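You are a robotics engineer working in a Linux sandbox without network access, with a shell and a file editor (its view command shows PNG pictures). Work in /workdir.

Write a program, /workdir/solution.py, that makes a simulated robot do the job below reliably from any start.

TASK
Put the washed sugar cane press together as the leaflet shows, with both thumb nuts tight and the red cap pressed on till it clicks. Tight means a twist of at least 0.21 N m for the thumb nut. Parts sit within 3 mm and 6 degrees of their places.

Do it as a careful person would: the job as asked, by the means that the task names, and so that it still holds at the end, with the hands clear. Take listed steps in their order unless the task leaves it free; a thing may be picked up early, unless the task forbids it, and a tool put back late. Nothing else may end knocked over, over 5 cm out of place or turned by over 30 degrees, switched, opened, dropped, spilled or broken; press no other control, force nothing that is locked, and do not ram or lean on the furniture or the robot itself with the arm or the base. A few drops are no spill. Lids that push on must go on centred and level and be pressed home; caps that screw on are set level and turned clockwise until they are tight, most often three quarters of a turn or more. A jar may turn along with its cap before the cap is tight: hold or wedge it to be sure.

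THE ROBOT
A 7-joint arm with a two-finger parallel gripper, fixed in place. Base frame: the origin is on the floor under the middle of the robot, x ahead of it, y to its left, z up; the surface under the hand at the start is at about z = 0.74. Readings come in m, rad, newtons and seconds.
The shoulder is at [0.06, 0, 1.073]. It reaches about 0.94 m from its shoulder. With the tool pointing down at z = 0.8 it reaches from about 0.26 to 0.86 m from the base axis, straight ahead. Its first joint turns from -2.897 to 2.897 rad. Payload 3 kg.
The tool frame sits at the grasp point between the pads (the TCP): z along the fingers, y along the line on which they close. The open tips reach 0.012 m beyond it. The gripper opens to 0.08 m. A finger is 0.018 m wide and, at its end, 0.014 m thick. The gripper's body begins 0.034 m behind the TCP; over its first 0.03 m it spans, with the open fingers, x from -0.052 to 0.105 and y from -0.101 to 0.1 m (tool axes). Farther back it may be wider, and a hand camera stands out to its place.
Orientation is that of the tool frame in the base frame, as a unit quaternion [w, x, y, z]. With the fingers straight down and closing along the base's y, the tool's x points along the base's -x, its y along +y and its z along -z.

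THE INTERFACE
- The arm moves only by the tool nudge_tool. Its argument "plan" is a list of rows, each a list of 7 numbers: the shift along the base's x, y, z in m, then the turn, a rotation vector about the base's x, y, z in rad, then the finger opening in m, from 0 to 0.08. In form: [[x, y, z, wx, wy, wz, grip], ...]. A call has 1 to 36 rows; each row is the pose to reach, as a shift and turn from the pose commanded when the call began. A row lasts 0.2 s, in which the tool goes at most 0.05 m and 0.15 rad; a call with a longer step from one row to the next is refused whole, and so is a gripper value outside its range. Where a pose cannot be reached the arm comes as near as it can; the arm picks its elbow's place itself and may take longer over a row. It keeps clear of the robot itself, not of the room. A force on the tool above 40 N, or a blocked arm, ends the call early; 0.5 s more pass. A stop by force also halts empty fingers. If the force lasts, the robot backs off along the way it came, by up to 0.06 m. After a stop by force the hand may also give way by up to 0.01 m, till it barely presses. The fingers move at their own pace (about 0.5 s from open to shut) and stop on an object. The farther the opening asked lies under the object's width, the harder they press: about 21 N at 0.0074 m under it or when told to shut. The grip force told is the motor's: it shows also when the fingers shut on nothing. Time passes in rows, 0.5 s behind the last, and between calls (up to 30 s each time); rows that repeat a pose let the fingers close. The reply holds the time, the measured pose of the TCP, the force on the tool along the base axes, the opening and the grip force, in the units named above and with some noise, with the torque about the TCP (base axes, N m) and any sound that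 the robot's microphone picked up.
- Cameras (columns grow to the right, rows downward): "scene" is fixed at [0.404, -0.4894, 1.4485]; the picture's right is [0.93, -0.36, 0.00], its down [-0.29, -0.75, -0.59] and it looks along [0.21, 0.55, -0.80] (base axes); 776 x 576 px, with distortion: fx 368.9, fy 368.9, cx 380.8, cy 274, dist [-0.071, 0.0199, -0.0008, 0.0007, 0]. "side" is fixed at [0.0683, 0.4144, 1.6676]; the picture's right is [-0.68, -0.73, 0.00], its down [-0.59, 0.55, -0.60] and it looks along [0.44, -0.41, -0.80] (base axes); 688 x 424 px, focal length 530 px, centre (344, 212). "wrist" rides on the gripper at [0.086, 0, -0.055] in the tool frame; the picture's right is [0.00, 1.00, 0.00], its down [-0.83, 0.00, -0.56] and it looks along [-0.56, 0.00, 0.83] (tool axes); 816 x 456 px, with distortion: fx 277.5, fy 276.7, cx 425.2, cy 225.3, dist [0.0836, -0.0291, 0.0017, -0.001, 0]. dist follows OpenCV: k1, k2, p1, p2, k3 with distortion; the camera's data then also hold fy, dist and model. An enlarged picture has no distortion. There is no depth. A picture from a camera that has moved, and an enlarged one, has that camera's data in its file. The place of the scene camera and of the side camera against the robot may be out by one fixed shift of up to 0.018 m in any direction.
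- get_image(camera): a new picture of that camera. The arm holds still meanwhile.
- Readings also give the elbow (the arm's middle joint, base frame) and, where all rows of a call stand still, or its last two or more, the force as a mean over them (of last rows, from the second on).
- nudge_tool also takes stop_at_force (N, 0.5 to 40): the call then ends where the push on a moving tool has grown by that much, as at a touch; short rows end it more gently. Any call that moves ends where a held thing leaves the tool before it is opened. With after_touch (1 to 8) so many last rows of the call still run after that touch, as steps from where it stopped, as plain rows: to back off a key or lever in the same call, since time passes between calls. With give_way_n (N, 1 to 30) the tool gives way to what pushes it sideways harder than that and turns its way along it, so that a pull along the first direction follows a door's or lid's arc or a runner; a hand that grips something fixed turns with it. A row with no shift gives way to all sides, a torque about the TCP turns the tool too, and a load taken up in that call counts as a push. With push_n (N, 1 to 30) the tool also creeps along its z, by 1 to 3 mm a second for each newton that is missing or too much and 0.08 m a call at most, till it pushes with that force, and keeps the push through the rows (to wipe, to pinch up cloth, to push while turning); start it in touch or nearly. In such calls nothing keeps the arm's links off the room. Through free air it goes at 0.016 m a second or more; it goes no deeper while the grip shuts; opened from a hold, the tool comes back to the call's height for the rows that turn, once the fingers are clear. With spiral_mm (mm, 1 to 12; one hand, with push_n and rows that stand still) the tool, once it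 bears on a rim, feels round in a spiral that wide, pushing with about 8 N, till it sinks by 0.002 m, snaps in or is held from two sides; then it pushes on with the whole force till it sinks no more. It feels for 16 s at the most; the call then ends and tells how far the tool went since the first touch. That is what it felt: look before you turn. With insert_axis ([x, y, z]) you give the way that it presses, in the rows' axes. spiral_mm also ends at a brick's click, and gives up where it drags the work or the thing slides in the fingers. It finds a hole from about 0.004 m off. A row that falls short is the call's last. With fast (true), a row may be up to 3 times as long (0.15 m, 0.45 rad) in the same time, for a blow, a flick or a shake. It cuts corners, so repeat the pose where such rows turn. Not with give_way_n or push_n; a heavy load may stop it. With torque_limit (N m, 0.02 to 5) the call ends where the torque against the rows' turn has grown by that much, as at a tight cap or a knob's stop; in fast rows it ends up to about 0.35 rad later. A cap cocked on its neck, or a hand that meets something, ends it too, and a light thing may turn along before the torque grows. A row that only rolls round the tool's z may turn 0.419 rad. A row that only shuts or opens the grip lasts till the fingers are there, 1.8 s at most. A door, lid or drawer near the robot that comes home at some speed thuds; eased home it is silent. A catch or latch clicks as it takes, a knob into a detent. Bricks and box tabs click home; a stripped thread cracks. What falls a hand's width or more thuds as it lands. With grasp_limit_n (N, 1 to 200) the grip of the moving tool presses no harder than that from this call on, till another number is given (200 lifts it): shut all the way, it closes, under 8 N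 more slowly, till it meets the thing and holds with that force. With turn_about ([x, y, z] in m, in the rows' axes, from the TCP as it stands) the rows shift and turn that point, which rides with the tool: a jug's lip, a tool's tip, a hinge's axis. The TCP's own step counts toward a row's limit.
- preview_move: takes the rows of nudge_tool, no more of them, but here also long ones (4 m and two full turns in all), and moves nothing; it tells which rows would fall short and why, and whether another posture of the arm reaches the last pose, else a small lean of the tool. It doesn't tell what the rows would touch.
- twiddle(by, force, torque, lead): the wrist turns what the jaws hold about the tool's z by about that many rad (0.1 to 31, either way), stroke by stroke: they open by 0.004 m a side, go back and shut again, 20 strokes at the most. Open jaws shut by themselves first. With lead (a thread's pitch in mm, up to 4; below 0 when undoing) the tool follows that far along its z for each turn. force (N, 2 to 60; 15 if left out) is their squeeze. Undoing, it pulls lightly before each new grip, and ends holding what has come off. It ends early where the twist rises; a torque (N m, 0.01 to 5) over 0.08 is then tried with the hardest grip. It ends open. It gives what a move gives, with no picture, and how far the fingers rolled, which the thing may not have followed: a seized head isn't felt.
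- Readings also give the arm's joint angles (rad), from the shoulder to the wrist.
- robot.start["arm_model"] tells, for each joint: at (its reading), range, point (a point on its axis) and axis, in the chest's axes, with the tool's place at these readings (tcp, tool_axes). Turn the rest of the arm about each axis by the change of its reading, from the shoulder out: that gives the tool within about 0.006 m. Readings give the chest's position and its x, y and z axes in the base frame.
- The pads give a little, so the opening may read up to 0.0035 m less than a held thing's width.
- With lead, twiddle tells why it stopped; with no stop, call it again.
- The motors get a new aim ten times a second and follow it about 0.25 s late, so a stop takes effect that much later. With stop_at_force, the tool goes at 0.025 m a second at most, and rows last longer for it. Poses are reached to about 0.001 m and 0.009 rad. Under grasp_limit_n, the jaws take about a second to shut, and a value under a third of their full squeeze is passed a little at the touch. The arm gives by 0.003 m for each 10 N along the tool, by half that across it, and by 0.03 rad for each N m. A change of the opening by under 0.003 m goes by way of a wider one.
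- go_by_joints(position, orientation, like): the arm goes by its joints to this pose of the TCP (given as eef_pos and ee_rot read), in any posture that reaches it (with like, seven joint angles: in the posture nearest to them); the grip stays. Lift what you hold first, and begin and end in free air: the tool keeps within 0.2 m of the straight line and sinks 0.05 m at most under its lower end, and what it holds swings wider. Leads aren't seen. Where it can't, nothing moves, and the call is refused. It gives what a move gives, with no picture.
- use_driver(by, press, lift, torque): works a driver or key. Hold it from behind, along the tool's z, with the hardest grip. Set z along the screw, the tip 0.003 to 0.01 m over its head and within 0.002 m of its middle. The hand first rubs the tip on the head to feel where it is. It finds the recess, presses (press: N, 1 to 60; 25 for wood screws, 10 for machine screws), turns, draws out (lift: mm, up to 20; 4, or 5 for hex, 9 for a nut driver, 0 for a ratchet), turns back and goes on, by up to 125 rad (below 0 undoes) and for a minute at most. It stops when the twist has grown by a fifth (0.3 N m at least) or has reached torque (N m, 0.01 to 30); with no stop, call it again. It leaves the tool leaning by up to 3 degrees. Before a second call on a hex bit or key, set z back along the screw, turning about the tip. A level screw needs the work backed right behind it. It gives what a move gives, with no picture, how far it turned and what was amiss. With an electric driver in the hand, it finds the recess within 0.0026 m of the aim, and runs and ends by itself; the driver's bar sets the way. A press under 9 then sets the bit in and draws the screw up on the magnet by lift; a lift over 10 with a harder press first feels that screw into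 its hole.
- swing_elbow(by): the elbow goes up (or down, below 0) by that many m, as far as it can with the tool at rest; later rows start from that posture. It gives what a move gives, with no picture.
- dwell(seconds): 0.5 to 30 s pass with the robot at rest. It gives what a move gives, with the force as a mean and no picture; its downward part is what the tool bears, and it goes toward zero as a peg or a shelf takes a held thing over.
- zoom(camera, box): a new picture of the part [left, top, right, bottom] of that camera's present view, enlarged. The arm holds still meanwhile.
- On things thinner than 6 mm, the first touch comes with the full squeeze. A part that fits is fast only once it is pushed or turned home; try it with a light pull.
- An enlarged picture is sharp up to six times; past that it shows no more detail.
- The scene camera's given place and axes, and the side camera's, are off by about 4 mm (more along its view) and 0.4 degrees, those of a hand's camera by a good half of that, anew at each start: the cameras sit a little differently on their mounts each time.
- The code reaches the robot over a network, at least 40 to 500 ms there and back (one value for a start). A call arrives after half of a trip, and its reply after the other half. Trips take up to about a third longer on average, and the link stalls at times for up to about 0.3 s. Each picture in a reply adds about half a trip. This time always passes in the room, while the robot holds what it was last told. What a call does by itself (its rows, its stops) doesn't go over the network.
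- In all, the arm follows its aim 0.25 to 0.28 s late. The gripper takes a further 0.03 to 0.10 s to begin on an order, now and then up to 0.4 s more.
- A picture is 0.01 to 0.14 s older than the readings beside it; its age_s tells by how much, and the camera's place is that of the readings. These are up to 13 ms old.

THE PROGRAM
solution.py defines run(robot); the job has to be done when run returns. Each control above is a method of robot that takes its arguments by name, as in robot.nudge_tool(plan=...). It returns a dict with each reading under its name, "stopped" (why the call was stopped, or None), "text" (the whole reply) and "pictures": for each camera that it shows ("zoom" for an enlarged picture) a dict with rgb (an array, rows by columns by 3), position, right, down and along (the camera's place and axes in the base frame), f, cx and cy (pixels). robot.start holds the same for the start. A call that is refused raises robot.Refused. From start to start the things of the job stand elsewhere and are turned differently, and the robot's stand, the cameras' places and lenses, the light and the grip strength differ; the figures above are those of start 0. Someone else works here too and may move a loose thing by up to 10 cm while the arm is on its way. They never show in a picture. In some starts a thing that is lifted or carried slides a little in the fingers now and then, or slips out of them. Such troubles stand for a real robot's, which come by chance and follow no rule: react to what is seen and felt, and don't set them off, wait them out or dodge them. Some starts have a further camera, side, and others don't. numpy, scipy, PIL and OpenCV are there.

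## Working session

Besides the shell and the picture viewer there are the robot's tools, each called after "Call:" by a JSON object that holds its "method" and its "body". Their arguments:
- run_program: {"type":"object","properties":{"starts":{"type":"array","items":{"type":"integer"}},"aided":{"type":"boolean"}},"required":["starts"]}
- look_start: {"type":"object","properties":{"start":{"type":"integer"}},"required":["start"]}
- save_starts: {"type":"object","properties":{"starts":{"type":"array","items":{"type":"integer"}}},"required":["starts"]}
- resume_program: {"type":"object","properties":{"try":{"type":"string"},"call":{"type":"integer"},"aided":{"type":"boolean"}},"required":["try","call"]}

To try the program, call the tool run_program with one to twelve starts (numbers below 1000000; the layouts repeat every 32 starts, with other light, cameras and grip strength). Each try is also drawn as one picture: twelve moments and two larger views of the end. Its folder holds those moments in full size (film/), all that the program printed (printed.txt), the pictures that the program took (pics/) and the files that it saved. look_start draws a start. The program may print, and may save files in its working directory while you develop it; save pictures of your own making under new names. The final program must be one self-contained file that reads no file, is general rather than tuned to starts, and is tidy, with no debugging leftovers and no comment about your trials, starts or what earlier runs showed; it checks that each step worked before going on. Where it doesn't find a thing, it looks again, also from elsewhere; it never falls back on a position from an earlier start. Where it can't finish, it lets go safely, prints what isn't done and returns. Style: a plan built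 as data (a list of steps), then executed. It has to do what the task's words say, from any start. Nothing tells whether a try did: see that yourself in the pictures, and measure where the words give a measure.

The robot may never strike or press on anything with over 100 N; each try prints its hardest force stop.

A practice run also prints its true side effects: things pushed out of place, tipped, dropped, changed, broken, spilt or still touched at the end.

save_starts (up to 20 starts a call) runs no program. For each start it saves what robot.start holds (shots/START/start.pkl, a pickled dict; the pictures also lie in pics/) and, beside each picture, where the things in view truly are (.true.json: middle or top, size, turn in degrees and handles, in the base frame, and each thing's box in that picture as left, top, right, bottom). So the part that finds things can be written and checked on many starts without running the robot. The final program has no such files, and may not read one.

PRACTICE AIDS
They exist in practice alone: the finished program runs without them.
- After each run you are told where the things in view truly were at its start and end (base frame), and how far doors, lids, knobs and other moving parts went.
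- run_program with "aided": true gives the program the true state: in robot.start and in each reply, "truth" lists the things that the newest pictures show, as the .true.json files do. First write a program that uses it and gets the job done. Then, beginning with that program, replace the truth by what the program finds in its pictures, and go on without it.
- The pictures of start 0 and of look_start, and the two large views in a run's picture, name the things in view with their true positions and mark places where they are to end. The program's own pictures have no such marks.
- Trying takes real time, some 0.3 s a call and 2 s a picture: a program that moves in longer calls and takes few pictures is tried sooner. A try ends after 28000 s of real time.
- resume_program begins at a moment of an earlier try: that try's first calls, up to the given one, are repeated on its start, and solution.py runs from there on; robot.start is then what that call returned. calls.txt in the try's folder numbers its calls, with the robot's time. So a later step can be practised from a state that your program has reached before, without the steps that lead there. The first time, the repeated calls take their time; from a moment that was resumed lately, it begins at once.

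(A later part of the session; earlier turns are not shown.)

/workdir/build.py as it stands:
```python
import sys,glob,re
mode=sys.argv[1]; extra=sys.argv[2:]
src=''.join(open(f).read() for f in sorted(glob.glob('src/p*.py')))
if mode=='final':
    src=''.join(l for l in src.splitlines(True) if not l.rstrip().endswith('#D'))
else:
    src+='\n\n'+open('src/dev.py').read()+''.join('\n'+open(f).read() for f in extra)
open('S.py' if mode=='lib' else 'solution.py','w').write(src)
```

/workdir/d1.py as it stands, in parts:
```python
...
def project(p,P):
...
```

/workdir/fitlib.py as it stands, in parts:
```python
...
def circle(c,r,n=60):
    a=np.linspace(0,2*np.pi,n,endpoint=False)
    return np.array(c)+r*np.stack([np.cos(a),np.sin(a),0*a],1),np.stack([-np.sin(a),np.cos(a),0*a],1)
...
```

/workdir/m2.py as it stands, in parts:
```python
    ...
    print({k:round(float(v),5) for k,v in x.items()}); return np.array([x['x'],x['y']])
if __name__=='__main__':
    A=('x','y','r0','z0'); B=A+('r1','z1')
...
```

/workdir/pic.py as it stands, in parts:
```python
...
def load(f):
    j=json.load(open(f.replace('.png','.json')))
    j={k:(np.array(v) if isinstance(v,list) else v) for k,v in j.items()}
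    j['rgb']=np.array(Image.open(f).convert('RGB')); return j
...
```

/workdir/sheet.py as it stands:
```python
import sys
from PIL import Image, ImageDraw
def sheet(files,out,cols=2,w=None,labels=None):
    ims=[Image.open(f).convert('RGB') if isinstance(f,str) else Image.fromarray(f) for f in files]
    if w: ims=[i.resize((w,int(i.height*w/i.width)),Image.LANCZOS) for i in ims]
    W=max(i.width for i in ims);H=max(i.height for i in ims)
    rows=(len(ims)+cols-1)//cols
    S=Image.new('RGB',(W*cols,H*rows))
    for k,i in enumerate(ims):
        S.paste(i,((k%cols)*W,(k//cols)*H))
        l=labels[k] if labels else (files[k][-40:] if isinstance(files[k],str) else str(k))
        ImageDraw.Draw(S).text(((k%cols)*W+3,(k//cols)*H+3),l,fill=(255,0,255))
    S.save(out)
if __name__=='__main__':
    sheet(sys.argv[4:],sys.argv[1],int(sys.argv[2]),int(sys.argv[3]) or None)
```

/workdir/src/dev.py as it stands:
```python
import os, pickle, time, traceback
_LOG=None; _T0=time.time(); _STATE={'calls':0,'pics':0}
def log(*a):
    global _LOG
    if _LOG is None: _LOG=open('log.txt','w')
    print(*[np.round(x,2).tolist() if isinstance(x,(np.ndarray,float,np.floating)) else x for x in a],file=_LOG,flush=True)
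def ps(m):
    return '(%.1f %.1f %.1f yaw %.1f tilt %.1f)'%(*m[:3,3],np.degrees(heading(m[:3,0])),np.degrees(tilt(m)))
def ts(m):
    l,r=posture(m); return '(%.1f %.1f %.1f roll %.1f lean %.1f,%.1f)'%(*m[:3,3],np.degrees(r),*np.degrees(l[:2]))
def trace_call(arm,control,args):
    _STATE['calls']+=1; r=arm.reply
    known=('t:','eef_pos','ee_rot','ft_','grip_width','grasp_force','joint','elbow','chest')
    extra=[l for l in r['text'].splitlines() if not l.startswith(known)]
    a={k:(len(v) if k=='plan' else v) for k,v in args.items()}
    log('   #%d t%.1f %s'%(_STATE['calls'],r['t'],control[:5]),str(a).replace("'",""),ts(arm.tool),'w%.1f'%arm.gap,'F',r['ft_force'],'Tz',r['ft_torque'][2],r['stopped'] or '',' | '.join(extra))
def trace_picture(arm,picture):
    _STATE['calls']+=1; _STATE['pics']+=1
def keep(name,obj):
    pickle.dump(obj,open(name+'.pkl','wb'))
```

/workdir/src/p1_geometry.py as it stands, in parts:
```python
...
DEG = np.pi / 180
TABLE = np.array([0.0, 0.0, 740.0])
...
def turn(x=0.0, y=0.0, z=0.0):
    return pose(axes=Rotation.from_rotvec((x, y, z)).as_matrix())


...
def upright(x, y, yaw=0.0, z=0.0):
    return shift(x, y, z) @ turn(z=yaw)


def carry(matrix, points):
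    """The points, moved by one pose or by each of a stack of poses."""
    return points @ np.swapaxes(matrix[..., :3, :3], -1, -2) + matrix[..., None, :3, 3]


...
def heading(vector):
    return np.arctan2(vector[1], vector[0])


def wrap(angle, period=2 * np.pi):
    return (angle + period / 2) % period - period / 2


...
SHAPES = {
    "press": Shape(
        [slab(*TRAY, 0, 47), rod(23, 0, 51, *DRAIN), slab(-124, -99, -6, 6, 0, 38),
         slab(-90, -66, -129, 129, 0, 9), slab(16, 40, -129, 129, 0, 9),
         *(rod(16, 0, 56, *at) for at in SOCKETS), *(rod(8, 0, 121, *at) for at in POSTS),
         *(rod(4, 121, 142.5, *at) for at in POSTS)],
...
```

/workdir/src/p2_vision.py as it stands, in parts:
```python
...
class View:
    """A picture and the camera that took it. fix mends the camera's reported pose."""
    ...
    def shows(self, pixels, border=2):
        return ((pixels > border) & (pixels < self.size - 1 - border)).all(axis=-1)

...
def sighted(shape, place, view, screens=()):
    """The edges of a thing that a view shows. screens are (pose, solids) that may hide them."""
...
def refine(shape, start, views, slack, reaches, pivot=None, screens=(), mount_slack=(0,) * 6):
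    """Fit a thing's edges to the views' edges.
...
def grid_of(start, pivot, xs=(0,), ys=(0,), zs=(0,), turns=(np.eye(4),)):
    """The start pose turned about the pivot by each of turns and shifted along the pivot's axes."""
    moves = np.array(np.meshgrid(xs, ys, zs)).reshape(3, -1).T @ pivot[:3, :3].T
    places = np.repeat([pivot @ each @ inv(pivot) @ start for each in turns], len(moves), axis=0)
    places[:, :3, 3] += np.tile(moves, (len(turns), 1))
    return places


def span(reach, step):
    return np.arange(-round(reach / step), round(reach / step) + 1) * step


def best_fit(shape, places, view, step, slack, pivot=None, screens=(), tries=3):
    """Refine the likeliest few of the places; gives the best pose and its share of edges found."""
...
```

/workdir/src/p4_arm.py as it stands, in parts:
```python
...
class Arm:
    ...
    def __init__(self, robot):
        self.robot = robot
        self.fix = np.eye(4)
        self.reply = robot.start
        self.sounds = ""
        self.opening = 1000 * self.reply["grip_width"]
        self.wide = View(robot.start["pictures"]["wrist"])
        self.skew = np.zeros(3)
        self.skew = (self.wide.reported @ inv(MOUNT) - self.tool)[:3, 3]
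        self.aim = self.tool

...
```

Call:
{"method": "run_program", "body": {"starts": [0,2,10,11,12,15], "aided": true}}

```text
start 0: the program ran to its end; ended at 98 s after 47 calls; force stops 0; side effects: none; picture: runs/009_start0/film.png
truly, at the start (base frame, m): juice strainer middle [0.532, -0.346, 0.751], turned -131.0 degrees; bronze bushing middle [0.7, 0.006, 0.751], turned -61.0 degrees; bronze bushing middle [0.558, -0.432, 0.751], turned -84.0 degrees; bronze bushing middle [0.39, -0.034, 0.751], turned 98.0 degrees; short roller middle [0.385, 0.284, 0.793], turned -67.0 degrees; short roller middle [0.832, 0.341, 0.762], turned 70.0 degrees; long roller middle [0.731, 0.094, 0.802], turned -6.0 degrees; top plate middle [0.546, 0.226, 0.746], turned -85.0 degrees; gear middle [0.446, -0.219, 0.747], turned -126.0 degrees; gear middle [0.715, -0.128, 0.747], turned -83.0 degrees; gear middle [0.561, -0.206, 0.747], turned 155.0 degrees; crank middle [0.475, 0.212, 0.771], turned -87.0 degrees; thumb nut middle [0.395, 0.103, 0.746], turned 48.0 degrees; thumb nut middle [0.49, -0.075, 0.746], turned -147.0 degrees; crank cap middle [0.437, -0.351, 0.748], turned 73.0 degrees
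truly, at the end (base frame, m): juice strainer middle [0.532, -0.346, 0.751], turned -131.0 degrees; bronze bushing middle [0.7, 0.006, 0.751], turned -61.0 degrees; bronze bushing middle [0.558, -0.432, 0.751], turned -84.0 degrees; bronze bushing middle [0.39, -0.034, 0.751], turned 98.0 degrees; short roller middle [0.385, 0.284, 0.793], turned -67.0 degrees; short roller middle [0.832, 0.341, 0.762], turned 70.0 degrees; long roller middle [0.731, 0.094, 0.802], turned -6.0 degrees; top plate middle [0.546, 0.226, 0.746], turned -85.0 degrees; gear middle [0.446, -0.219, 0.747], turned -126.0 degrees; gear middle [0.715, -0.128, 0.747], turned -83.0 degrees; gear middle [0.561, -0.206, 0.747], turned 155.0 degrees; crank middle [0.475, 0.212, 0.771], turned -87.0 degrees; thumb nut middle [0.395, 0.103, 0.746], turned 48.0 degrees; thumb nut middle [0.49, -0.075, 0.746], turned -147.0 degrees; crank cap middle [0.437, -0.351, 0.748], turned 73.0 degrees; roller holder middle [0.687, 0.296, 0.75], turned -113.0 degrees

start 2: the program crashed; ended at 0 s after 1 calls; force stops 0; side effects: none; picture: runs/009_start2/film.png
truly, at the start (base frame, m): juice strainer middle [0.596, 0.09, 0.751], turned -123.0 degrees; bronze bushing middle [0.304, -0.045, 0.751], turned 116.0 degrees; bronze bushing middle [0.638, -0.012, 0.751], turned 152.0 degrees; bronze bushing middle [0.59, 0.157, 0.751], turned 83.0 degrees; short roller middle [0.661, 0.501, 0.793], turned -50.0 degrees; short roller middle [0.637, 0.375, 0.793], turned -103.0 degrees; long roller middle [0.371, 0.499, 0.802], turned -84.0 degrees; top plate middle [0.443, 0.47, 0.746], turned -90.0 degrees; gear middle [0.58, -0.116, 0.747], turned 143.0 degrees; gear middle [0.454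, -0.17, 0.747], turned -30.0 degrees; gear middle [0.355, 0.121, 0.747], turned 40.0 degrees; crank middle [0.336, 0.33, 0.771], turned 170.0 degrees; thumb nut middle [0.524, 0.083, 0.746], turned -36.0 degrees; thumb nut middle [0.429, 0.03, 0.746], turned -122.0 degrees; crank cap middle [0.73, -0.116, 0.748], turned 53.0 degrees
truly, at the end (base frame, m): juice strainer middle [0.596, 0.09, 0.751], turned -123.0 degrees; bronze bushing middle [0.304, -0.045, 0.751], turned 116.0 degrees; bronze bushing middle [0.638, -0.012, 0.751], turned 152.0 degrees; bronze bushing middle [0.59, 0.157, 0.751], turned 83.0 degrees; short roller middle [0.661, 0.501, 0.793], turned -50.0 degrees; short roller middle [0.637, 0.375, 0.793], turned -103.0 degrees; long roller middle [0.371, 0.499, 0.802], turned -84.0 degrees; top plate middle [0.443, 0.47, 0.746], turned -90.0 degrees; gear middle [0.58, -0.116, 0.747], turned 143.0 degrees; gear middle [0.454, -0.17, 0.747], turned -30.0 degrees; gear middle [0.355, 0.121, 0.747], turned 40.0 degrees; crank middle [0.336, 0.33, 0.771], turned 170.0 degrees; thumb nut middle [0.524, 0.083, 0.746], turned -36.0 degrees; thumb nut middle [0.429, 0.03, 0.746], turned -122.0 degrees; crank cap middle [0.73, -0.116, 0.748], turned 53.0 degrees
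Traceback (most recent call last):
  File "solution.py", line 585, in run
    log('survey',y,sl,stretch(T)); go(T)
                                   ~~^^^
  File "solution.py", line 580, in go
    return arm.follow([a]+between(a,b)+[T,T])
           ~~~~~~~~~~^^^^^^^^^^^^^^^^^^^^^^^^
  File "solution.py", line 495, in follow
    stopped = self.call("nudge_tool", plan=rows, **options)
  File "solution.py", line 478, in call
    self.reply = getattr(self.robot, control)(**arguments)
                 ~~~~~~~~~~~~~~~~~~~~~~~~~~~~^^^^^^^^^^^^^
Refused: 0.0802 is not a number from 0 to 0.08

start 10: the program crashed; ended at 0 s after 1 calls; force stops 0; side effects: none; picture: runs/009_start10/film.png
truly, at the start (base frame, m): juice strainer middle [0.452, 0.132, 0.751], turned 38.0 degrees; bronze bushing middle [0.723, 0.23, 0.751], turned 27.0 degrees; bronze bushing middle [0.631, -0.115, 0.751], turned -22.0 degrees; bronze bushing middle [0.541, -0.015, 0.751], turned 128.0 degrees; short roller middle [0.287, 0.308, 0.793], turned 3.0 degrees; short roller middle [0.424, 0.452, 0.762], turned 53.0 degrees; long roller middle [0.369, 0.249, 0.802], turned 2.0 degrees; top plate middle [0.188, 0.48, 0.746], turned -60.0 degrees; gear middle [0.662, 0.179, 0.747], turned 161.0 degrees; gear middle [0.808, -0.058, 0.747], turned 123.0 degrees; gear middle [0.708, 0.024, 0.747], turned -25.0 degrees; crank middle [0.159, 0.337, 0.771], turned -22.0 degrees; thumb nut middle [0.624, -0.028, 0.746], turned -144.0 degrees; thumb nut middle [0.608, 0.135, 0.746], turned 146.0 degrees; crank cap middle [0.643, 0.059, 0.748], turned -106.0 degrees
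truly, at the end (base frame, m): juice strainer middle [0.452, 0.132, 0.751], turned 38.0 degrees; bronze bushing middle [0.723, 0.23, 0.751], turned 27.0 degrees; bronze bushing middle [0.631, -0.115, 0.751], turned -22.0 degrees; bronze bushing middle [0.541, -0.015, 0.751], turned 128.0 degrees; short roller middle [0.287, 0.308, 0.793], turned 3.0 degrees; short roller middle [0.424, 0.452, 0.762], turned 53.0 degrees; long roller middle [0.369, 0.249, 0.802], turned 2.0 degrees; top plate middle [0.188, 0.48, 0.746], turned -60.0 degrees; gear middle [0.662, 0.179, 0.747], turned 161.0 degrees; gear middle [0.808, -0.058, 0.747], turned 123.0 degrees; gear middle [0.708, 0.024, 0.747], turned -25.0 degrees; crank middle [0.159, 0.337, 0.771], turned -22.0 degrees; thumb nut middle [0.624, -0.028, 0.746], turned -144.0 degrees; thumb nut middle [0.608, 0.135, 0.746], turned 146.0 degrees; crank cap middle [0.643, 0.059, 0.748], turned -106.0 degrees
Traceback (most recent call last):
  File "solution.py", line 585, in run
    log('survey',y,sl,stretch(T)); go(T)
                                   ~~^^^
  File "solution.py", line 580, in go
    return arm.follow([a]+between(a,b)+[T,T])
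           ~~~~~~~~~~^^^^^^^^^^^^^^^^^^^^^^^^
  File "solution.py", line 495, in follow
    stopped = self.call("nudge_tool", plan=rows, **options)
  File "solution.py", line 478, in call
    self.reply = getattr(self.robot, control)(**arguments)
                 ~~~~~~~~~~~~~~~~~~~~~~~~~~~~^^^^^^^^^^^^^
Refused: 0.0801 is not a number from 0 to 0.08

start 11: the program ran to its end; ended at 97 s after 51 calls; force stops 0; side effects: none; picture: runs/009_start11/film.png
truly, at the start (base frame, m): juice strainer middle [0.714, 0.233, 0.751], turned -39.0 degrees; bronze bushing middle [0.327, 0.158, 0.751], turned -72.0 degrees; bronze bushing middle [0.624, 0.269, 0.751], turned 164.0 degrees; bronze bushing middle [0.558, 0.26, 0.751], turned -44.0 degrees; short roller middle [0.213, 0.362, 0.793], turned 55.0 degrees; short roller middle [0.316, 0.522, 0.764], turned -166.0 degrees; long roller middle [0.225, 0.732, 0.802], turned -138.0 degrees; top plate middle [0.494, 0.464, 0.746], turned 145.0 degrees; gear middle [0.554, 0.175, 0.747], turned 41.0 degrees; gear middle [0.734, 0.061, 0.747], turned -36.0 degrees; gear middle [0.507, 0.032, 0.747], turned 157.0 degrees; crank middle [0.113, 0.521, 0.771], turned 106.0 degrees; thumb nut middle [0.244, 0.233, 0.746], turned -109.0 degrees; thumb nut middle [0.451, 0.125, 0.746], turned 107.0 degrees; crank cap middle [0.636, 0.102, 0.748], turned -88.0 degrees
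truly, at the end (base frame, m): juice strainer middle [0.714, 0.233, 0.751], turned -39.0 degrees; bronze bushing middle [0.327, 0.158, 0.751], turned -72.0 degrees; bronze bushing middle [0.624, 0.269, 0.751], turned 164.0 degrees; bronze bushing middle [0.558, 0.26, 0.751], turned -44.0 degrees; short roller middle [0.213, 0.362, 0.793], turned 55.0 degrees; short roller middle [0.316, 0.522, 0.764], turned -166.0 degrees; long roller middle [0.225, 0.732, 0.802], turned -138.0 degrees; top plate middle [0.494, 0.464, 0.746], turned 145.0 degrees; gear middle [0.554, 0.175, 0.747], turned 41.0 degrees; gear middle [0.734, 0.061, 0.747], turned -36.0 degrees; gear middle [0.507, 0.032, 0.747], turned 157.0 degrees; crank middle [0.113, 0.521, 0.771], turned 106.0 degrees; thumb nut middle [0.244, 0.233, 0.746], turned -109.0 degrees; thumb nut middle [0.451, 0.125, 0.746], turned 107.0 degrees; crank cap middle [0.636, 0.102, 0.748], turned -88.0 degrees; paper cup carton middle [0.962, 0.297, 0.825], turned -48.0 degrees

start 12: the program ran to its end; ended at 114 s after 51 calls; force stops 0; side effects: none; picture: runs/009_start12/film.png
truly, at the start (base frame, m): juice strainer middle [0.578, 0.166, 0.751], turned -122.0 degrees; bronze bushing middle [0.651, 0.302, 0.751], turned 172.0 degrees; bronze bushing middle [0.479, 0.21, 0.751], turned -111.0 degrees; bronze bushing middle [0.347, 0.2, 0.751], turned 168.0 degrees; short roller middle [0.402, 0.719, 0.793], turned -126.0 degrees; short roller middle [0.256, 0.444, 0.793], turned -158.0 degrees; long roller middle [0.26, 0.793, 0.762], turned 147.0 degrees; top plate middle [0.133, 0.571, 0.746], turned -23.0 degrees; gear middle [0.734, 0.213, 0.747], turned 27.0 degrees; gear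 middle [0.42, 0.149, 0.747], turned -8.0 degrees; gear middle [0.873, 0.112, 0.747], turned 82.0 degrees; crank middle [0.314, 0.32, 0.771], turned -103.0 degrees; thumb nut middle [0.607, 0.344, 0.746], turned 31.0 degrees; thumb nut middle [0.716, 0.086, 0.746], turned -42.0 degrees; crank cap middle [0.65, 0.193, 0.748], turned -58.0 degrees
truly, at the end (base frame, m): juice strainer middle [0.578, 0.166, 0.751], turned -122.0 degrees; bronze bushing middle [0.651, 0.302, 0.751], turned 172.0 degrees; bronze bushing middle [0.479, 0.21, 0.751], turned -111.0 degrees; bronze bushing middle [0.347, 0.2, 0.751], turned 168.0 degrees; short roller middle [0.402, 0.719, 0.793], turned -126.0 degrees; short roller middle [0.256, 0.444, 0.793], turned -158.0 degrees; long roller middle [0.26, 0.793, 0.762], turned 147.0 degrees; top plate middle [0.133, 0.571, 0.746], turned -23.0 degrees; gear middle [0.734, 0.213, 0.747], turned 27.0 degrees; gear middle [0.42, 0.149, 0.747], turned -8.0 degrees; gear middle [0.873, 0.112, 0.747], turned 82.0 degrees; crank middle [0.314, 0.32, 0.771], turned -103.0 degrees; thumb nut middle [0.607, 0.344, 0.746], turned 31.0 degrees; thumb nut middle [0.716, 0.086, 0.746], turned -42.0 degrees; crank cap middle [0.65, 0.193, 0.748], turned -58.0 degrees; paper cup carton middle [1.032, 0.297, 0.825], turned -48.0 degrees

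start 15: the program crashed; ended at 0 s after 1 calls; force stops 0; side effects: none; picture: runs/009_start15/film.png
truly, at the start (base frame, m): juice strainer middle [0.556, -0.231, 0.751], turned 3.0 degrees; bronze bushing middle [0.728, -0.167, 0.751], turned 100.0 degrees; bronze bushing middle [0.571, -0.331, 0.751], turned -84.0 degrees; bronze bushing middle [0.62, -0.371, 0.751], turned 128.0 degrees; short roller middle [0.442, -0.014, 0.793], turned 24.0 degrees; short roller middle [0.824, 0.212, 0.762], turned 95.0 degrees; long roller middle [0.725, 0.036, 0.802], turned -2.0 degrees; top plate middle [0.566, 0.238, 0.746], turned -81.0 degrees; gear middle [0.51, -0.445, 0.747], turned 80.0 degrees; gear middle [0.742, -0.352, 0.747], turned 49.0 degrees; gear middle [0.43, -0.123, 0.747], turned -157.0 degrees; crank middle [0.451, 0.202, 0.771], turned 132.0 degrees; thumb nut middle [0.367, -0.21, 0.746], turned -179.0 degrees; thumb nut middle [0.558, -0.554, 0.746], turned -121.0 degrees; crank cap middle [0.369, -0.287, 0.748], turned 121.0 degrees
truly, at the end (base frame, m): juice strainer middle [0.556, -0.231, 0.751], turned 3.0 degrees; bronze bushing middle [0.728, -0.167, 0.751], turned 100.0 degrees; bronze bushing middle [0.571, -0.331, 0.751], turned -84.0 degrees; bronze bushing middle [0.62, -0.371, 0.751], turned 128.0 degrees; short roller middle [0.442, -0.014, 0.793], turned 24.0 degrees; short roller middle [0.824, 0.212, 0.762], turned 95.0 degrees; long roller middle [0.725, 0.036, 0.802], turned -2.0 degrees; top plate middle [0.566, 0.238, 0.746], turned -81.0 degrees; gear middle [0.51, -0.445, 0.747], turned 80.0 degrees; gear middle [0.742, -0.352, 0.747], turned 49.0 degrees; gear middle [0.43, -0.123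, 0.747], turned -157.0 degrees; crank middle [0.451, 0.202, 0.771], turned 132.0 degrees; thumb nut middle [0.367, -0.21, 0.746], turned -179.0 degrees; thumb nut middle [0.558, -0.554, 0.746], turned -121.0 degrees; crank cap middle [0.369, -0.287, 0.748], turned 121.0 degrees
Traceback (most recent call last):
  File "solution.py", line 585, in run
    log('survey',y,sl,stretch(T)); go(T)
                                   ~~^^^
  File "solution.py", line 580, in go
    return arm.follow([a]+between(a,b)+[T,T])
           ~~~~~~~~~~^^^^^^^^^^^^^^^^^^^^^^^^
  File "solution.py", line 495, in follow
    stopped = self.call("nudge_tool", plan=rows, **options)
  File "solution.py", line 478, in call
    self.reply = getattr(self.robot, control)(**arguments)
                 ~~~~~~~~~~~~~~~~~~~~~~~~~~~~^^^^^^^^^^^^^
Refused: 0.0801 is not a number from 0 to 0.08
```

```bash
cd /workdir && sed -i 's/self.opening = 1000 \* self.reply\["grip_width"\]/self.opening = 80.0/' src/p4_arm.py && python3 build.py lib && python3 build.py dev e1.py && cat d1.py && cat > t1.py <<'E'
from S import *
import glob
def draw(view,items,name=None,scale=1):
    im=cv2.cvtColor(view.rgb,cv2.COLOR_RGB2BGR)
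    if scale!=1: im=cv2.resize(im,None,fx=scale,fy=scale,interpolation=cv2.INTER_CUBIC)
    for shape,place,col in items:
        e=sighted(shape,place,view)
        for p in (view.project(carry(place,e[:,:3]))+.5)*scale-.5:
            cv2.circle(im,(int(p[0]*16),int(p[1]*16)),12,col,-1,cv2.LINE_AA,4)
    if name: cv2.imwrite(name,im)
    return im
def calib(d,verbose=False):
    views=[View(p) for p in d['cal']]; P=SHAPES['press']; press=d['press']; fits=[]
    for v in views:
        t=time.time()
        g=grid_of(press,press,span(24,2),span(24,2),turns=[turn(z=a) for a in span(6*DEG,2*DEG)])
        f,s=best_fit(P,g,v,2,(5,5,5,0.01,0.01,0.05))
        fits.append(f)
        if verbose: print(ps(f),round(s,2),round(time.time()-t,2))
    mean=upright(*np.mean([f[:2,3] for f in fits],0),heading(sum(f[:3,0] for f in fits)))
    return views,fits,mean
if __name__=='__main__':
  for f in sorted(glob.glob('runs/*/data.pkl')):
    d=pickle.load(open(f,'rb')); print(f)
    views,fits,mean=calib(d,True)
    p,s,fix=refine(SHAPES['press'],mean,views,(5,5,3,0.003,0.003,0.05),(3.5,3,2.5,2,1.5,1,0.7,0.5,0.4,0.35),mount_slack=(3,3,3,0.006,0.006,0.006))
    print(' joint',ps(p),round(s,3),fix[:3,3].round(2),(1000*Rotation.from_matrix(fix[:3,:3]).as_rotvec()).round(1))
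E
python3 t1.py
```

```text
import numpy as np, cv2, pickle, json, glob, time
from sheet import sheet
from fitlib import Rz
def project(p,P):
    q=(P-p['position'])@np.array([p['right'],p['down'],p['along']]).T
    z=np.maximum(q[...,2],1e-3);x=q[...,0]/z;y=q[...,1]/z
    bad=(x*x+y*y>3.5)
    if 'dist' in p:
        k1,k2,p1,p2,k3=p['dist'];r2=x*x+y*y;s=1+r2*(k1+r2*(k2+r2*k3))
        x,y=x*s+2*p1*x*y+p2*(r2+2*x*x),y*s+p1*(r2+2*y*y)+2*p2*x*y
    uv=np.stack([p['cx']-.5+p['f']*x,p['cy']-.5+p.get('fy',p['f'])*y],-1); uv[bad]=-99
    return uv
S=0.003
X,Y=np.meshgrid(np.arange(-0.1,1.0,S),np.arange(-0.7,0.95,S))
def tmpl(yaw):
    g=np.arange(-45,46)*S;x,y=np.meshgrid(g,g);c,s=np.cos(yaw),np.sin(yaw);u=c*x+s*y;v=-s*x+c*y
    d=np.maximum(abs(u+0.0255)-0.074,abs(v)-0.1095)
    rim=(d<0.001)&(d>-0.006)
    r=np.min([np.hypot(u-a,v-b) for a,b in[(-.0161,0),(.0163,.036),(.0163,-.036)]],0)
    ring=(r<0.017); floor=(d<-0.012)&(r>0.025)
    return (0.6*rim/rim.sum()+0.4*ring/ring.sum()-floor/floor.sum()).astype(np.float32)
out={}
for s in range(16):
    st=pickle.load(open(f'shots/{s}/start.pkl','rb'))
    res=[]
    for k,p in st['pictures'].items():
        c=p['rgb'].astype(np.float32)+8
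        g=((c[...,1]>1.12*c[...,0])&(c[...,1]>1.03*c[...,2])).astype(np.float32)
        uv=project(p,np.stack([X,Y,X*0+0.79],-1)).astype(np.float32)
        m=cv2.remap(g,uv[...,0],uv[...,1],cv2.INTER_LINEAR)
        best=max(((lambda r:(r[1],r[3],a))(cv2.minMaxLoc(cv2.filter2D(m,-1,tmpl(a)))) for a in np.radians(np.arange(0,360,6))))
        res.append((round(best[0],2),k,round(X[0,best[1][0]],3),round(Y[best[1][1],0],3),round(np.degrees(best[2]))))
    b=max(res); out[s]=b
    T={}
    for f in glob.glob(f'shots/{s}/pics/*.true.json'):
        for t in json.load(open(f))['things']: T[(t['name'],tuple(t['centre']))]=t
    P=np.array([k[1] for k in T])-[b[2],b[3],0]; Q=P@Rz(np.radians(b[4]))
    w=st['pictures']['wrist']
    print(s,[tuple(map(lambda a:a if isinstance(a,str) else float(a),r)) for r in res],'r %.2f az %.0f'%(np.hypot(b[2]-.06,b[3]),np.degrees(np.arctan2(b[3],b[2]-.06))),Q.min(0)[:2].round(2),Q.max(0)[:2].round(2),(w['position']-st['eef_pos']).round(4),w['along'][[0,1]],w['right'][[0,2]])
pickle.dump(out,open('tmp/bases.pkl','wb'))
runs/008_start1/data.pkl
(481.0 381.8 2.3 yaw 45.0 tilt 0.1) 0.97 0.35
(482.0 382.3 2.4 yaw 45.0 tilt 0.1) 0.83 0.29
(481.4 383.1 2.2 yaw 45.1 tilt 0.2) 0.94 0.29
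(480.3 382.1 1.9 yaw 45.0 tilt 0.3) 0.97 0.28
 joint (481.3 382.4 -0.4 yaw 45.0 tilt 0.0) 0.927 [ 0.53 -1.76  2.29] [-0.7  0.4  0.5]
runs/009_start0/data.pkl
(611.6 -21.6 -2.1 yaw -0.3 tilt 0.2) 0.97 0.28
(611.7 -17.2 -1.6 yaw -0.3 tilt 0.2) 0.89 0.28
(608.2 -17.0 -1.8 yaw -0.3 tilt 0.2) 0.91 0.29
(607.6 -20.6 -2.9 yaw -0.3 tilt 0.3) 0.95 0.3
 joint (609.7 -19.2 0.4 yaw -0.4 tilt 0.1) 0.923 [-0.28  0.36 -3.09] [ 3.8 -3.9  0.4]
runs/009_start11/data.pkl
(409.5 380.8 1.9 yaw 44.8 tilt 0.1) 0.97 0.26
(410.1 381.7 2.3 yaw 44.7 tilt 0.2) 0.85 0.29
(409.8 382.2 2.2 yaw 44.8 tilt 0.1) 0.91 0.3
(408.2 381.4 1.5 yaw 44.8 tilt 0.3) 0.96 0.31
 joint (409.5 381.5 0.4 yaw 44.7 tilt 0.0) 0.918 [ 1.93 -0.59  1.34] [ 1.8 -4.2 -0.1]
runs/009_start12/data.pkl
(480.8 381.0 2.0 yaw 44.9 tilt 0.1) 0.92 0.26
(483.4 381.6 2.3 yaw 45.0 tilt 0.1) 0.82 0.27
(482.9 384.0 1.7 yaw 45.1 tilt 0.2) 0.91 0.3
(480.1 383.5 1.4 yaw 45.0 tilt 0.2) 0.81 0.29
 joint (481.8 382.6 0.8 yaw 45.1 tilt 0.1) 0.866 [1.4  0.54 1.07] [ 4.1  1.6 -0.7]
```

```bash
cd /workdir && cat > t2.py <<'E'
from t1 import *
from sheet import sheet
KIND={'juice strainer':'strainer','bronze bushing':'bushing','top plate':'plate','thumb nut':'nut','crank cap':'cap'}
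def true_pose(t):
    k=KIND.get(t['name'],t['name']); c=1000*np.array(t['centre'])-TABLE; yaw=np.radians(t['yaw'])
    if k=='plate': yaw+=np.pi/2
    if k=='crank': c[:2]-=47*np.array([np.cos(yaw),np.sin(yaw)])
    return k,upright(c[0],c[1],yaw)
def calibrated(f):
    d=pickle.load(open(f,'rb'))
    views,fits,mean=calib(d)
    p,s,fix=refine(SHAPES['press'],mean,views,(5,5,3,0.003,0.003,0.05),(3.5,3,2.5,2,1.5,1,0.7,0.5,0.4,0.35),mount_slack=(3,3,3,0.006,0.006,0.006))
    d['press']=p; d['fix']=fix; return d
if __name__=='__main__':
  ims=[]
  for f in sorted(glob.glob('runs/*/data.pkl')):
    d=calibrated(f); print(f)
    if f.endswith('1/data.pkl') and 0: print(d['truth'][0])
    for t,p in d['hover']:
        k,T=true_pose(t)
        if k not in SHAPES or t['tilt']>20: continue
        v=View(p,d['fix']); sh=SHAPES[k]; t0=time.time()
        st=upright(T[0,3]+3,T[1,3]-4,heading(T[:3,0])+0.05,d['press'][2,3])
        turns=[turn(z=a) for a in (span(min(sh.period/2,8*DEG) if sh.period>1 else sh.period/2,2.5*DEG) if sh.period else [0])]
        g=grid_of(st,st,span(10,1.2),span(10,1.2),turns=turns)
        fit,s=best_fit(sh,g,v,1.2,(3,3,0,0,0,0.1*bool(sh.period)))
        e=(fit-T)[:2,3]
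        print('  %-13s err %5.2f %5.2f yaw %6.1f sup %.2f t %.2f'%(k,*e,np.degrees(wrap(heading(fit[:3,0])-heading(T[:3,0]),sh.period or 1e-9)),s,time.time()-t0),v.rgb.shape[:2],end='')
        items=[(sh,fit,(0,0,255))]
        if 'roller' in k:
            sh2=SHAPES[k.split()[0]+' shaft']
            g=grid_of(fit,fit,span(1,0.5),span(1,.5),turns=[turn(z=a) for a in span(30*DEG,3*DEG)])
            f2,s2=best_fit(sh2,g,v,0.5,(1,1,0,0,0,0.1))
            print(' hex %.1f sup %.2f'%(np.degrees(wrap(heading(f2[:3,0])-heading(T[:3,0]),60*DEG)),s2),(f2-fit)[:2,3].round(2),end='')
            items.append((sh2,f2,(0,255,0)))
        print()
        n='tmp/h%02d.png'%len(ims); draw(v,items,n); ims.append(n)
E
python3 - <<'E'
import pickle
d=pickle.load(open('/workdir/runs/009_start0/data.pkl','rb')); print(d['truth'][0]); print([t for t in d['truth'] if t['name'] in('leaflet','paper cup carton','roller holder')])
E
python3 t2.py
```

```text
{'name': 'juice strainer', 'centre': [0.532, -0.346, 0.751], 'size': [0.042, 0.04, 0.022], 'yaw': -131.0, 'tilt': 0, 'foot_top_z': [0.74, 0.762]}
[{'name': 'roller holder', 'centre': [0.687, 0.296, 0.75], 'size': [0.24, 0.07, 0.021], 'yaw': -113.0, 'tilt': 0, 'foot_top_z': [0.74, 0.761]}, {'name': 'leaflet', 'centre': [0.889, -0.099, 0.873], 'size': [0.42, 0.193, 0.265], 'yaw': -85.0, 'tilt': 0, 'foot_top_z': [0.74, 1.005]}, {'name': 'paper cup carton', 'centre': [0.94, -0.47, 0.825], 'size': [0.2, 0.13, 0.17], 'yaw': -93.0, 'tilt': 0, 'foot_top_z': [0.74, 0.91]}]
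runs/008_start1/data.pkl
  strainer      err  0.92  0.06 yaw   -0.0 sup 0.98 t 0.08 (453, 816)
  bushing       err  0.52 -0.14 yaw   -0.0 sup 0.87 t 0.08 (453, 816)
  bushing       err  1.04  0.14 yaw   -0.0 sup 0.87 t 0.08 (453, 816)
  short roller  err  0.22 -0.30 yaw   -0.0 sup 0.81 t 0.08 (453, 816) hex 28.6 sup 0.85 [ 0.   -0.11]
  short roller  err  0.91 -0.43 yaw    0.0 sup 0.81 t 0.09 (453, 816) hex -29.7 sup 0.83 [-0.28 -0.19]
  long roller   err  0.29 -0.01 yaw   -0.0 sup 0.82 t 0.09 (453, 816) hex 26.9 sup 0.85 [0.09 0.04]
  plate         err  0.76 -0.02 yaw   -0.3 sup 1.00 t 0.09 (453, 816)
  gear          err  0.53  0.32 yaw    0.9 sup 0.82 t 0.15 (453, 816)
  gear          err -0.00 -0.32 yaw    0.1 sup 0.80 t 0.15 (453, 816)
  crank         err  0.72 -0.08 yaw    1.1 sup 0.80 t 0.12 (453, 816)
  nut           err  0.24  0.48 yaw    0.0 sup 0.93 t 0.08 (453, 816)
  nut           err  0.18 -0.24 yaw    0.0 sup 0.93 t 0.07 (453, 816)
  cap           err  0.17 -0.21 yaw    0.0 sup 0.98 t 0.06 (453, 816)
runs/009_start0/data.pkl
  strainer      err  0.05  1.71 yaw   -0.0 sup 0.98 t 0.08 (453, 816)
  bushing       err -0.77  1.47 yaw    0.0 sup 0.88 t 0.07 (453, 816)
  bushing       err -0.66  0.80 yaw   -0.0 sup 0.89 t 0.08 (453, 816)
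  short roller  err -0.84  1.12 yaw    0.0 sup 0.83 t 0.09 (453, 816) hex 29.6 sup 0.89 [-0.02 -0.18]
  long roller   err -0.04  1.12 yaw   -0.0 sup 0.82 t 0.11 (453, 816) hex 27.2 sup 0.84 [-0.37 -0.62]
  plate         err -0.66  1.05 yaw   -0.1 sup 1.00 t 0.10 (453, 816)
  gear          err -0.74  1.31 yaw   -0.7 sup 0.85 t 0.19 (453, 816)
  gear          err -0.37  0.91 yaw   -0.2 sup 0.80 t 0.19 (453, 816)
  crank         err  0.53  0.58 yaw   -0.4 sup 0.76 t 0.14 (453, 816)
  nut           err -0.27  0.86 yaw   -0.0 sup 0.92 t 0.07 (453, 816)
runs/009_start11/data.pkl
  strainer      err -0.71 -0.13 yaw    0.0 sup 0.98 t 0.07 (453, 816)
  bushing       err -1.31  0.24 yaw    0.0 sup 0.85 t 0.06 (453, 816)
  bushing       err -1.09 -0.07 yaw   -0.0 sup 0.87 t 0.06 (453, 816)
  bushing       err -0.79 -0.43 yaw    0.0 sup 0.87 t 0.06 (453, 816)
  short roller  err -0.47 -1.17 yaw    0.0 sup 0.85 t 0.08 (453, 816) hex 29.8 sup 0.89 [-0.1   0.06]
  long roller   err -1.16  0.54 yaw   -0.0 sup 0.76 t 0.08 (453, 816) hex 30.0 sup 0.88 [ 0.13 -0.49]
  plate         err -0.28 -0.85 yaw   -0.0 sup 1.00 t 0.08 (453, 816)
  gear          err -0.35 -0.27 yaw    0.3 sup 0.80 t 0.14 (453, 816)
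  gear          err -1.14 -0.87 yaw   -0.2 sup 0.84 t 0.15 (453, 816)
  crank         err -1.17  0.39 yaw   -0.4 sup 0.83 t 0.11 (453, 816)
  nut           err -0.70  0.11 yaw    0.0 sup 0.95 t 0.06 (453, 816)
runs/009_start12/data.pkl
  strainer      err  0.32  0.56 yaw   -0.0 sup 0.98 t 0.06 (453, 816)
  bushing       err  1.59  0.09 yaw   -0.0 sup 0.88 t 0.06 (453, 816)
  short roller  err  0.57  0.42 yaw   -0.0 sup 0.83 t 0.08 (453, 816) hex 29.5 sup 0.89 [0.21 0.27]
  short roller  err  1.08  0.56 yaw   -0.0 sup 0.80 t 0.07 (453, 816) hex -29.5 sup 0.81 [-0.35  0.47]
  plate         err  0.95  0.13 yaw    0.1 sup 0.99 t 0.09 (453, 816)
  gear          err  1.10 -0.25 yaw    0.3 sup 0.80 t 0.14 (453, 816)
  crank         err  0.89 -0.08 yaw   -0.1 sup 0.85 t 0.11 (453, 816)
  nut           err  0.86  0.18 yaw   -0.0 sup 0.92 t 0.06 (453, 816)
  nut           err  0.88  0.36 yaw    0.0 sup 0.97 t 0.06 (453, 816)
  cap           err  0.95  0.67 yaw    0.0 sup 0.97 t 0.05 (453, 816)
```

```bash
cd /workdir && python3 sheet.py tmp/a.png 4 440 $(for i in $(seq 0 15); do ls shots/$i/pics/*wrist.png; done)
```

```text
(no output)
```

View /workdir/tmp/a.png

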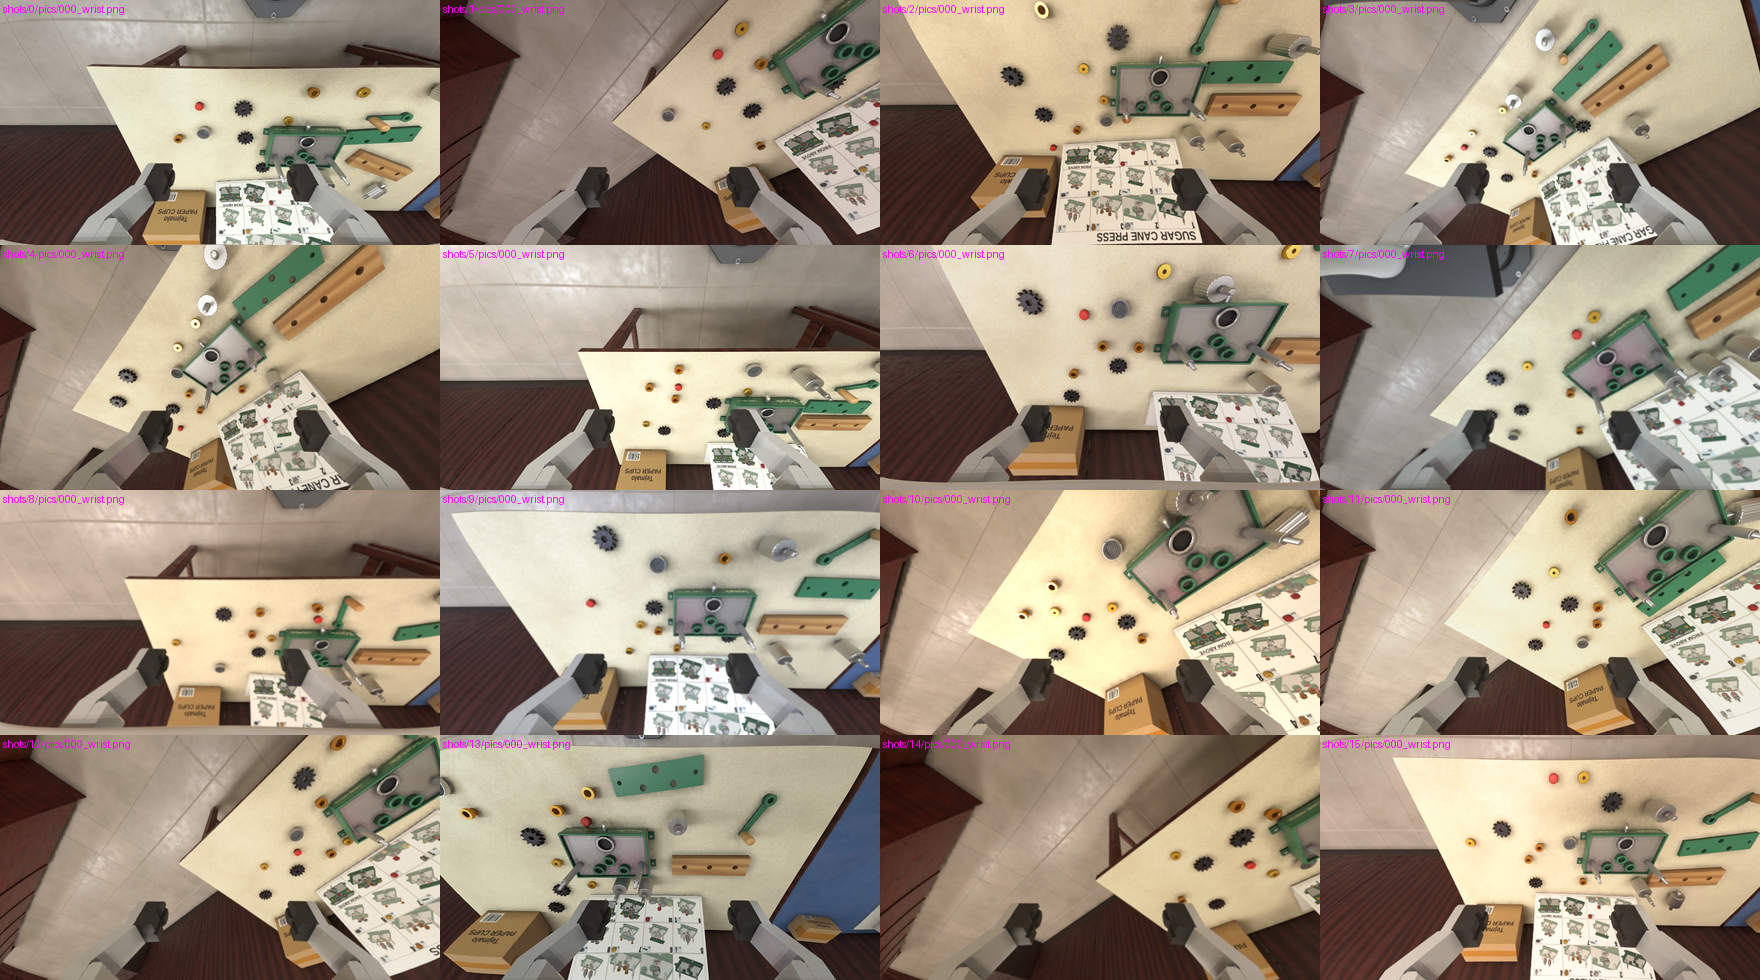

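```bash
cd /workdir && cat > lay.py <<'E'
from t2 import *
import json
BASES=pickle.load(open('tmp/bases.pkl','rb'))
def layout(s):
    T={}
    for f in glob.glob(f'shots/{s}/pics/*.true.json'):
        for t in json.load(open(f))['things']: T[(t['name'],tuple(t['centre']))]=t
    for f in glob.glob(f'runs/*_start{s}/data.pkl'):
        for t in pickle.load(open(f,'rb'))['truth']: T[(t['name'],tuple(t['centre']))]=t
    b=BASES[s]
    return list(T.values()),upright(1000*b[2],1000*b[3],np.radians(b[4]))
if __name__=='__main__':
  for s in range(16):
    L,P=layout(s); o=[]
    for t in L:
        c=1000*np.array(t['centre']); r=np.hypot(c[0]-60,c[1]); q=carry(inv(P),c[None])[0]
        if t['name'] in('leaflet','paper cup carton'): o.append('%s[%d,%d,%d]'%(t['name'][:4],q[0],q[1],wrap(t['yaw']-np.degrees(heading(P[:3,0]))+90,180)))
        elif t['name']!='roller holder' and (r>770 or r<300 or t['tilt']>5): o.append('%s r%d%s'%(t['name'],r,' LYING(%d)'%wrap(t['yaw']-np.degrees(np.arctan2(c[1],c[0]-60)),360) if t['tilt']>5 else ''))
    print(s,len(L),'; '.join(o))
E
python3 lay.py; python3 - <<'E'
import pickle
st=pickle.load(open('/workdir/shots/0/start.pkl','rb')); print(st['arm_model'])
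E
```

```text
0 18 short roller r843 LYING(46); leaf[287,-83,5]; pape[338,-454,-3]
1 18 bronze bushing r805; pape[310,-464,-6]; leaf[288,-29,-1]
2 15 bronze bushing r248; short roller r782
3 16 bronze bushing r797; short roller r807; gear r786
4 16 crank cap r848
5 15 gear r787; gear r867; thumb nut r868
6 15 long roller r847; gear r804
7 15 short roller r806
8 15 juice strainer r851; short roller r774; thumb nut r844
9 15 bronze bushing r801; short roller r885; long roller r814; thumb nut r868
10 15 short roller r580 LYING(1)
11 18 short roller r581 LYING(130); thumb nut r296; leaf[284,106,3]; pape[353,-414,0]
12 18 short roller r796; long roller r817 LYING(71); gear r820; leaf[264,-66,14]; pape[344,-430,0]
13 16 gear r796
14 15 bronze bushing r785; short roller r809; gear r854; thumb nut r773
15 15 short roller r792 LYING(79)
{'at': [-0.57613, -0.60807, -0.20647, 2.60578, -0.1295, 1.13708, -0.69132], 'range': [[-2.86234, 2.86234], [-1.72788, 1.72788], [-2.86234, 2.86234], [0.10472, 3.03687], [-2.86234, 2.86234], [-0.57596, 3.12414], [-3.64774, 2.07694]], 'point': [[0.06, 0.0, 0.0], [0.06, 0.0, 0.0], [-0.0914, 0.0983, 0.2594], [-0.045, 0.048, 0.3055], [0.243, -0.2043, 0.2183], [0.243, -0.2043, 0.2183], [0.3108, -0.2605, 0.1113]], 'axis': [[0.0, 0.0, 1.0], [0.5447, 0.8386, 0.0], [-0.4791, 0.3112, 0.8208], [0.6743, 0.7291, 0.1171], [0.6988, -0.5788, -0.4203], [0.6378, 0.7702, 0.0], [0.0, 0.0, -1.0]], 'slides': [False, False, False, False, False, False, False], 'tcp': [0.3108, -0.2605, 0.0113], 'tool_axes': [[-1.0, 0.0003, 0.0], [0.0003, 1.0, 0.0], [0.0, 0.0, -1.0]]}
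```

```bash
cd /workdir && cat > t3.py <<'E'
from t2 import *
import os
def load(f):
    c=f.replace('data.pkl','cal.pkl')
    if not os.path.exists(c):
        d=calibrated(f); pickle.dump((d['press'],d['fix']),open(c,'wb'))
    d=pickle.load(open(f,'rb')); d['press'],d['fix']=pickle.load(open(c,'rb'))
    d['views']=[View(p,d['fix']) for p,_ in d['survey']]
    return d
if __name__=='__main__':
    out=[]
    for f in ['runs/009_start0/data.pkl','runs/009_start11/data.pkl','runs/009_start12/data.pkl']:
        d=load(f)
        t=[t for t in d['truth'] if t['tilt']>20][0]; c=1000*np.array(t['centre'])-TABLE
        t2=[t for t in d['truth'] if t['tilt']<20 and 'roller' in t['name'] and 'holder' not in t['name']]
        for c in [c]+[1000*np.array(t2[0]['centre'])-TABLE]:
            row=[]
            for v in d['views']:
                p=v.project(c)
                if v.shows(p,15): row.append(cv2.resize(cv2.getRectSubPix(v.rgb,(130,130),tuple(p.astype(float))),(260,260),interpolation=cv2.INTER_CUBIC))
            row=(row+[np.zeros((260,260,3),np.uint8)]*6)[:6]; out.append(np.hstack(row))
    cv2.imwrite('tmp/a.png',np.vstack(out)[...,::-1])
E
python3 t3.py
```

```text
(no output)
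```

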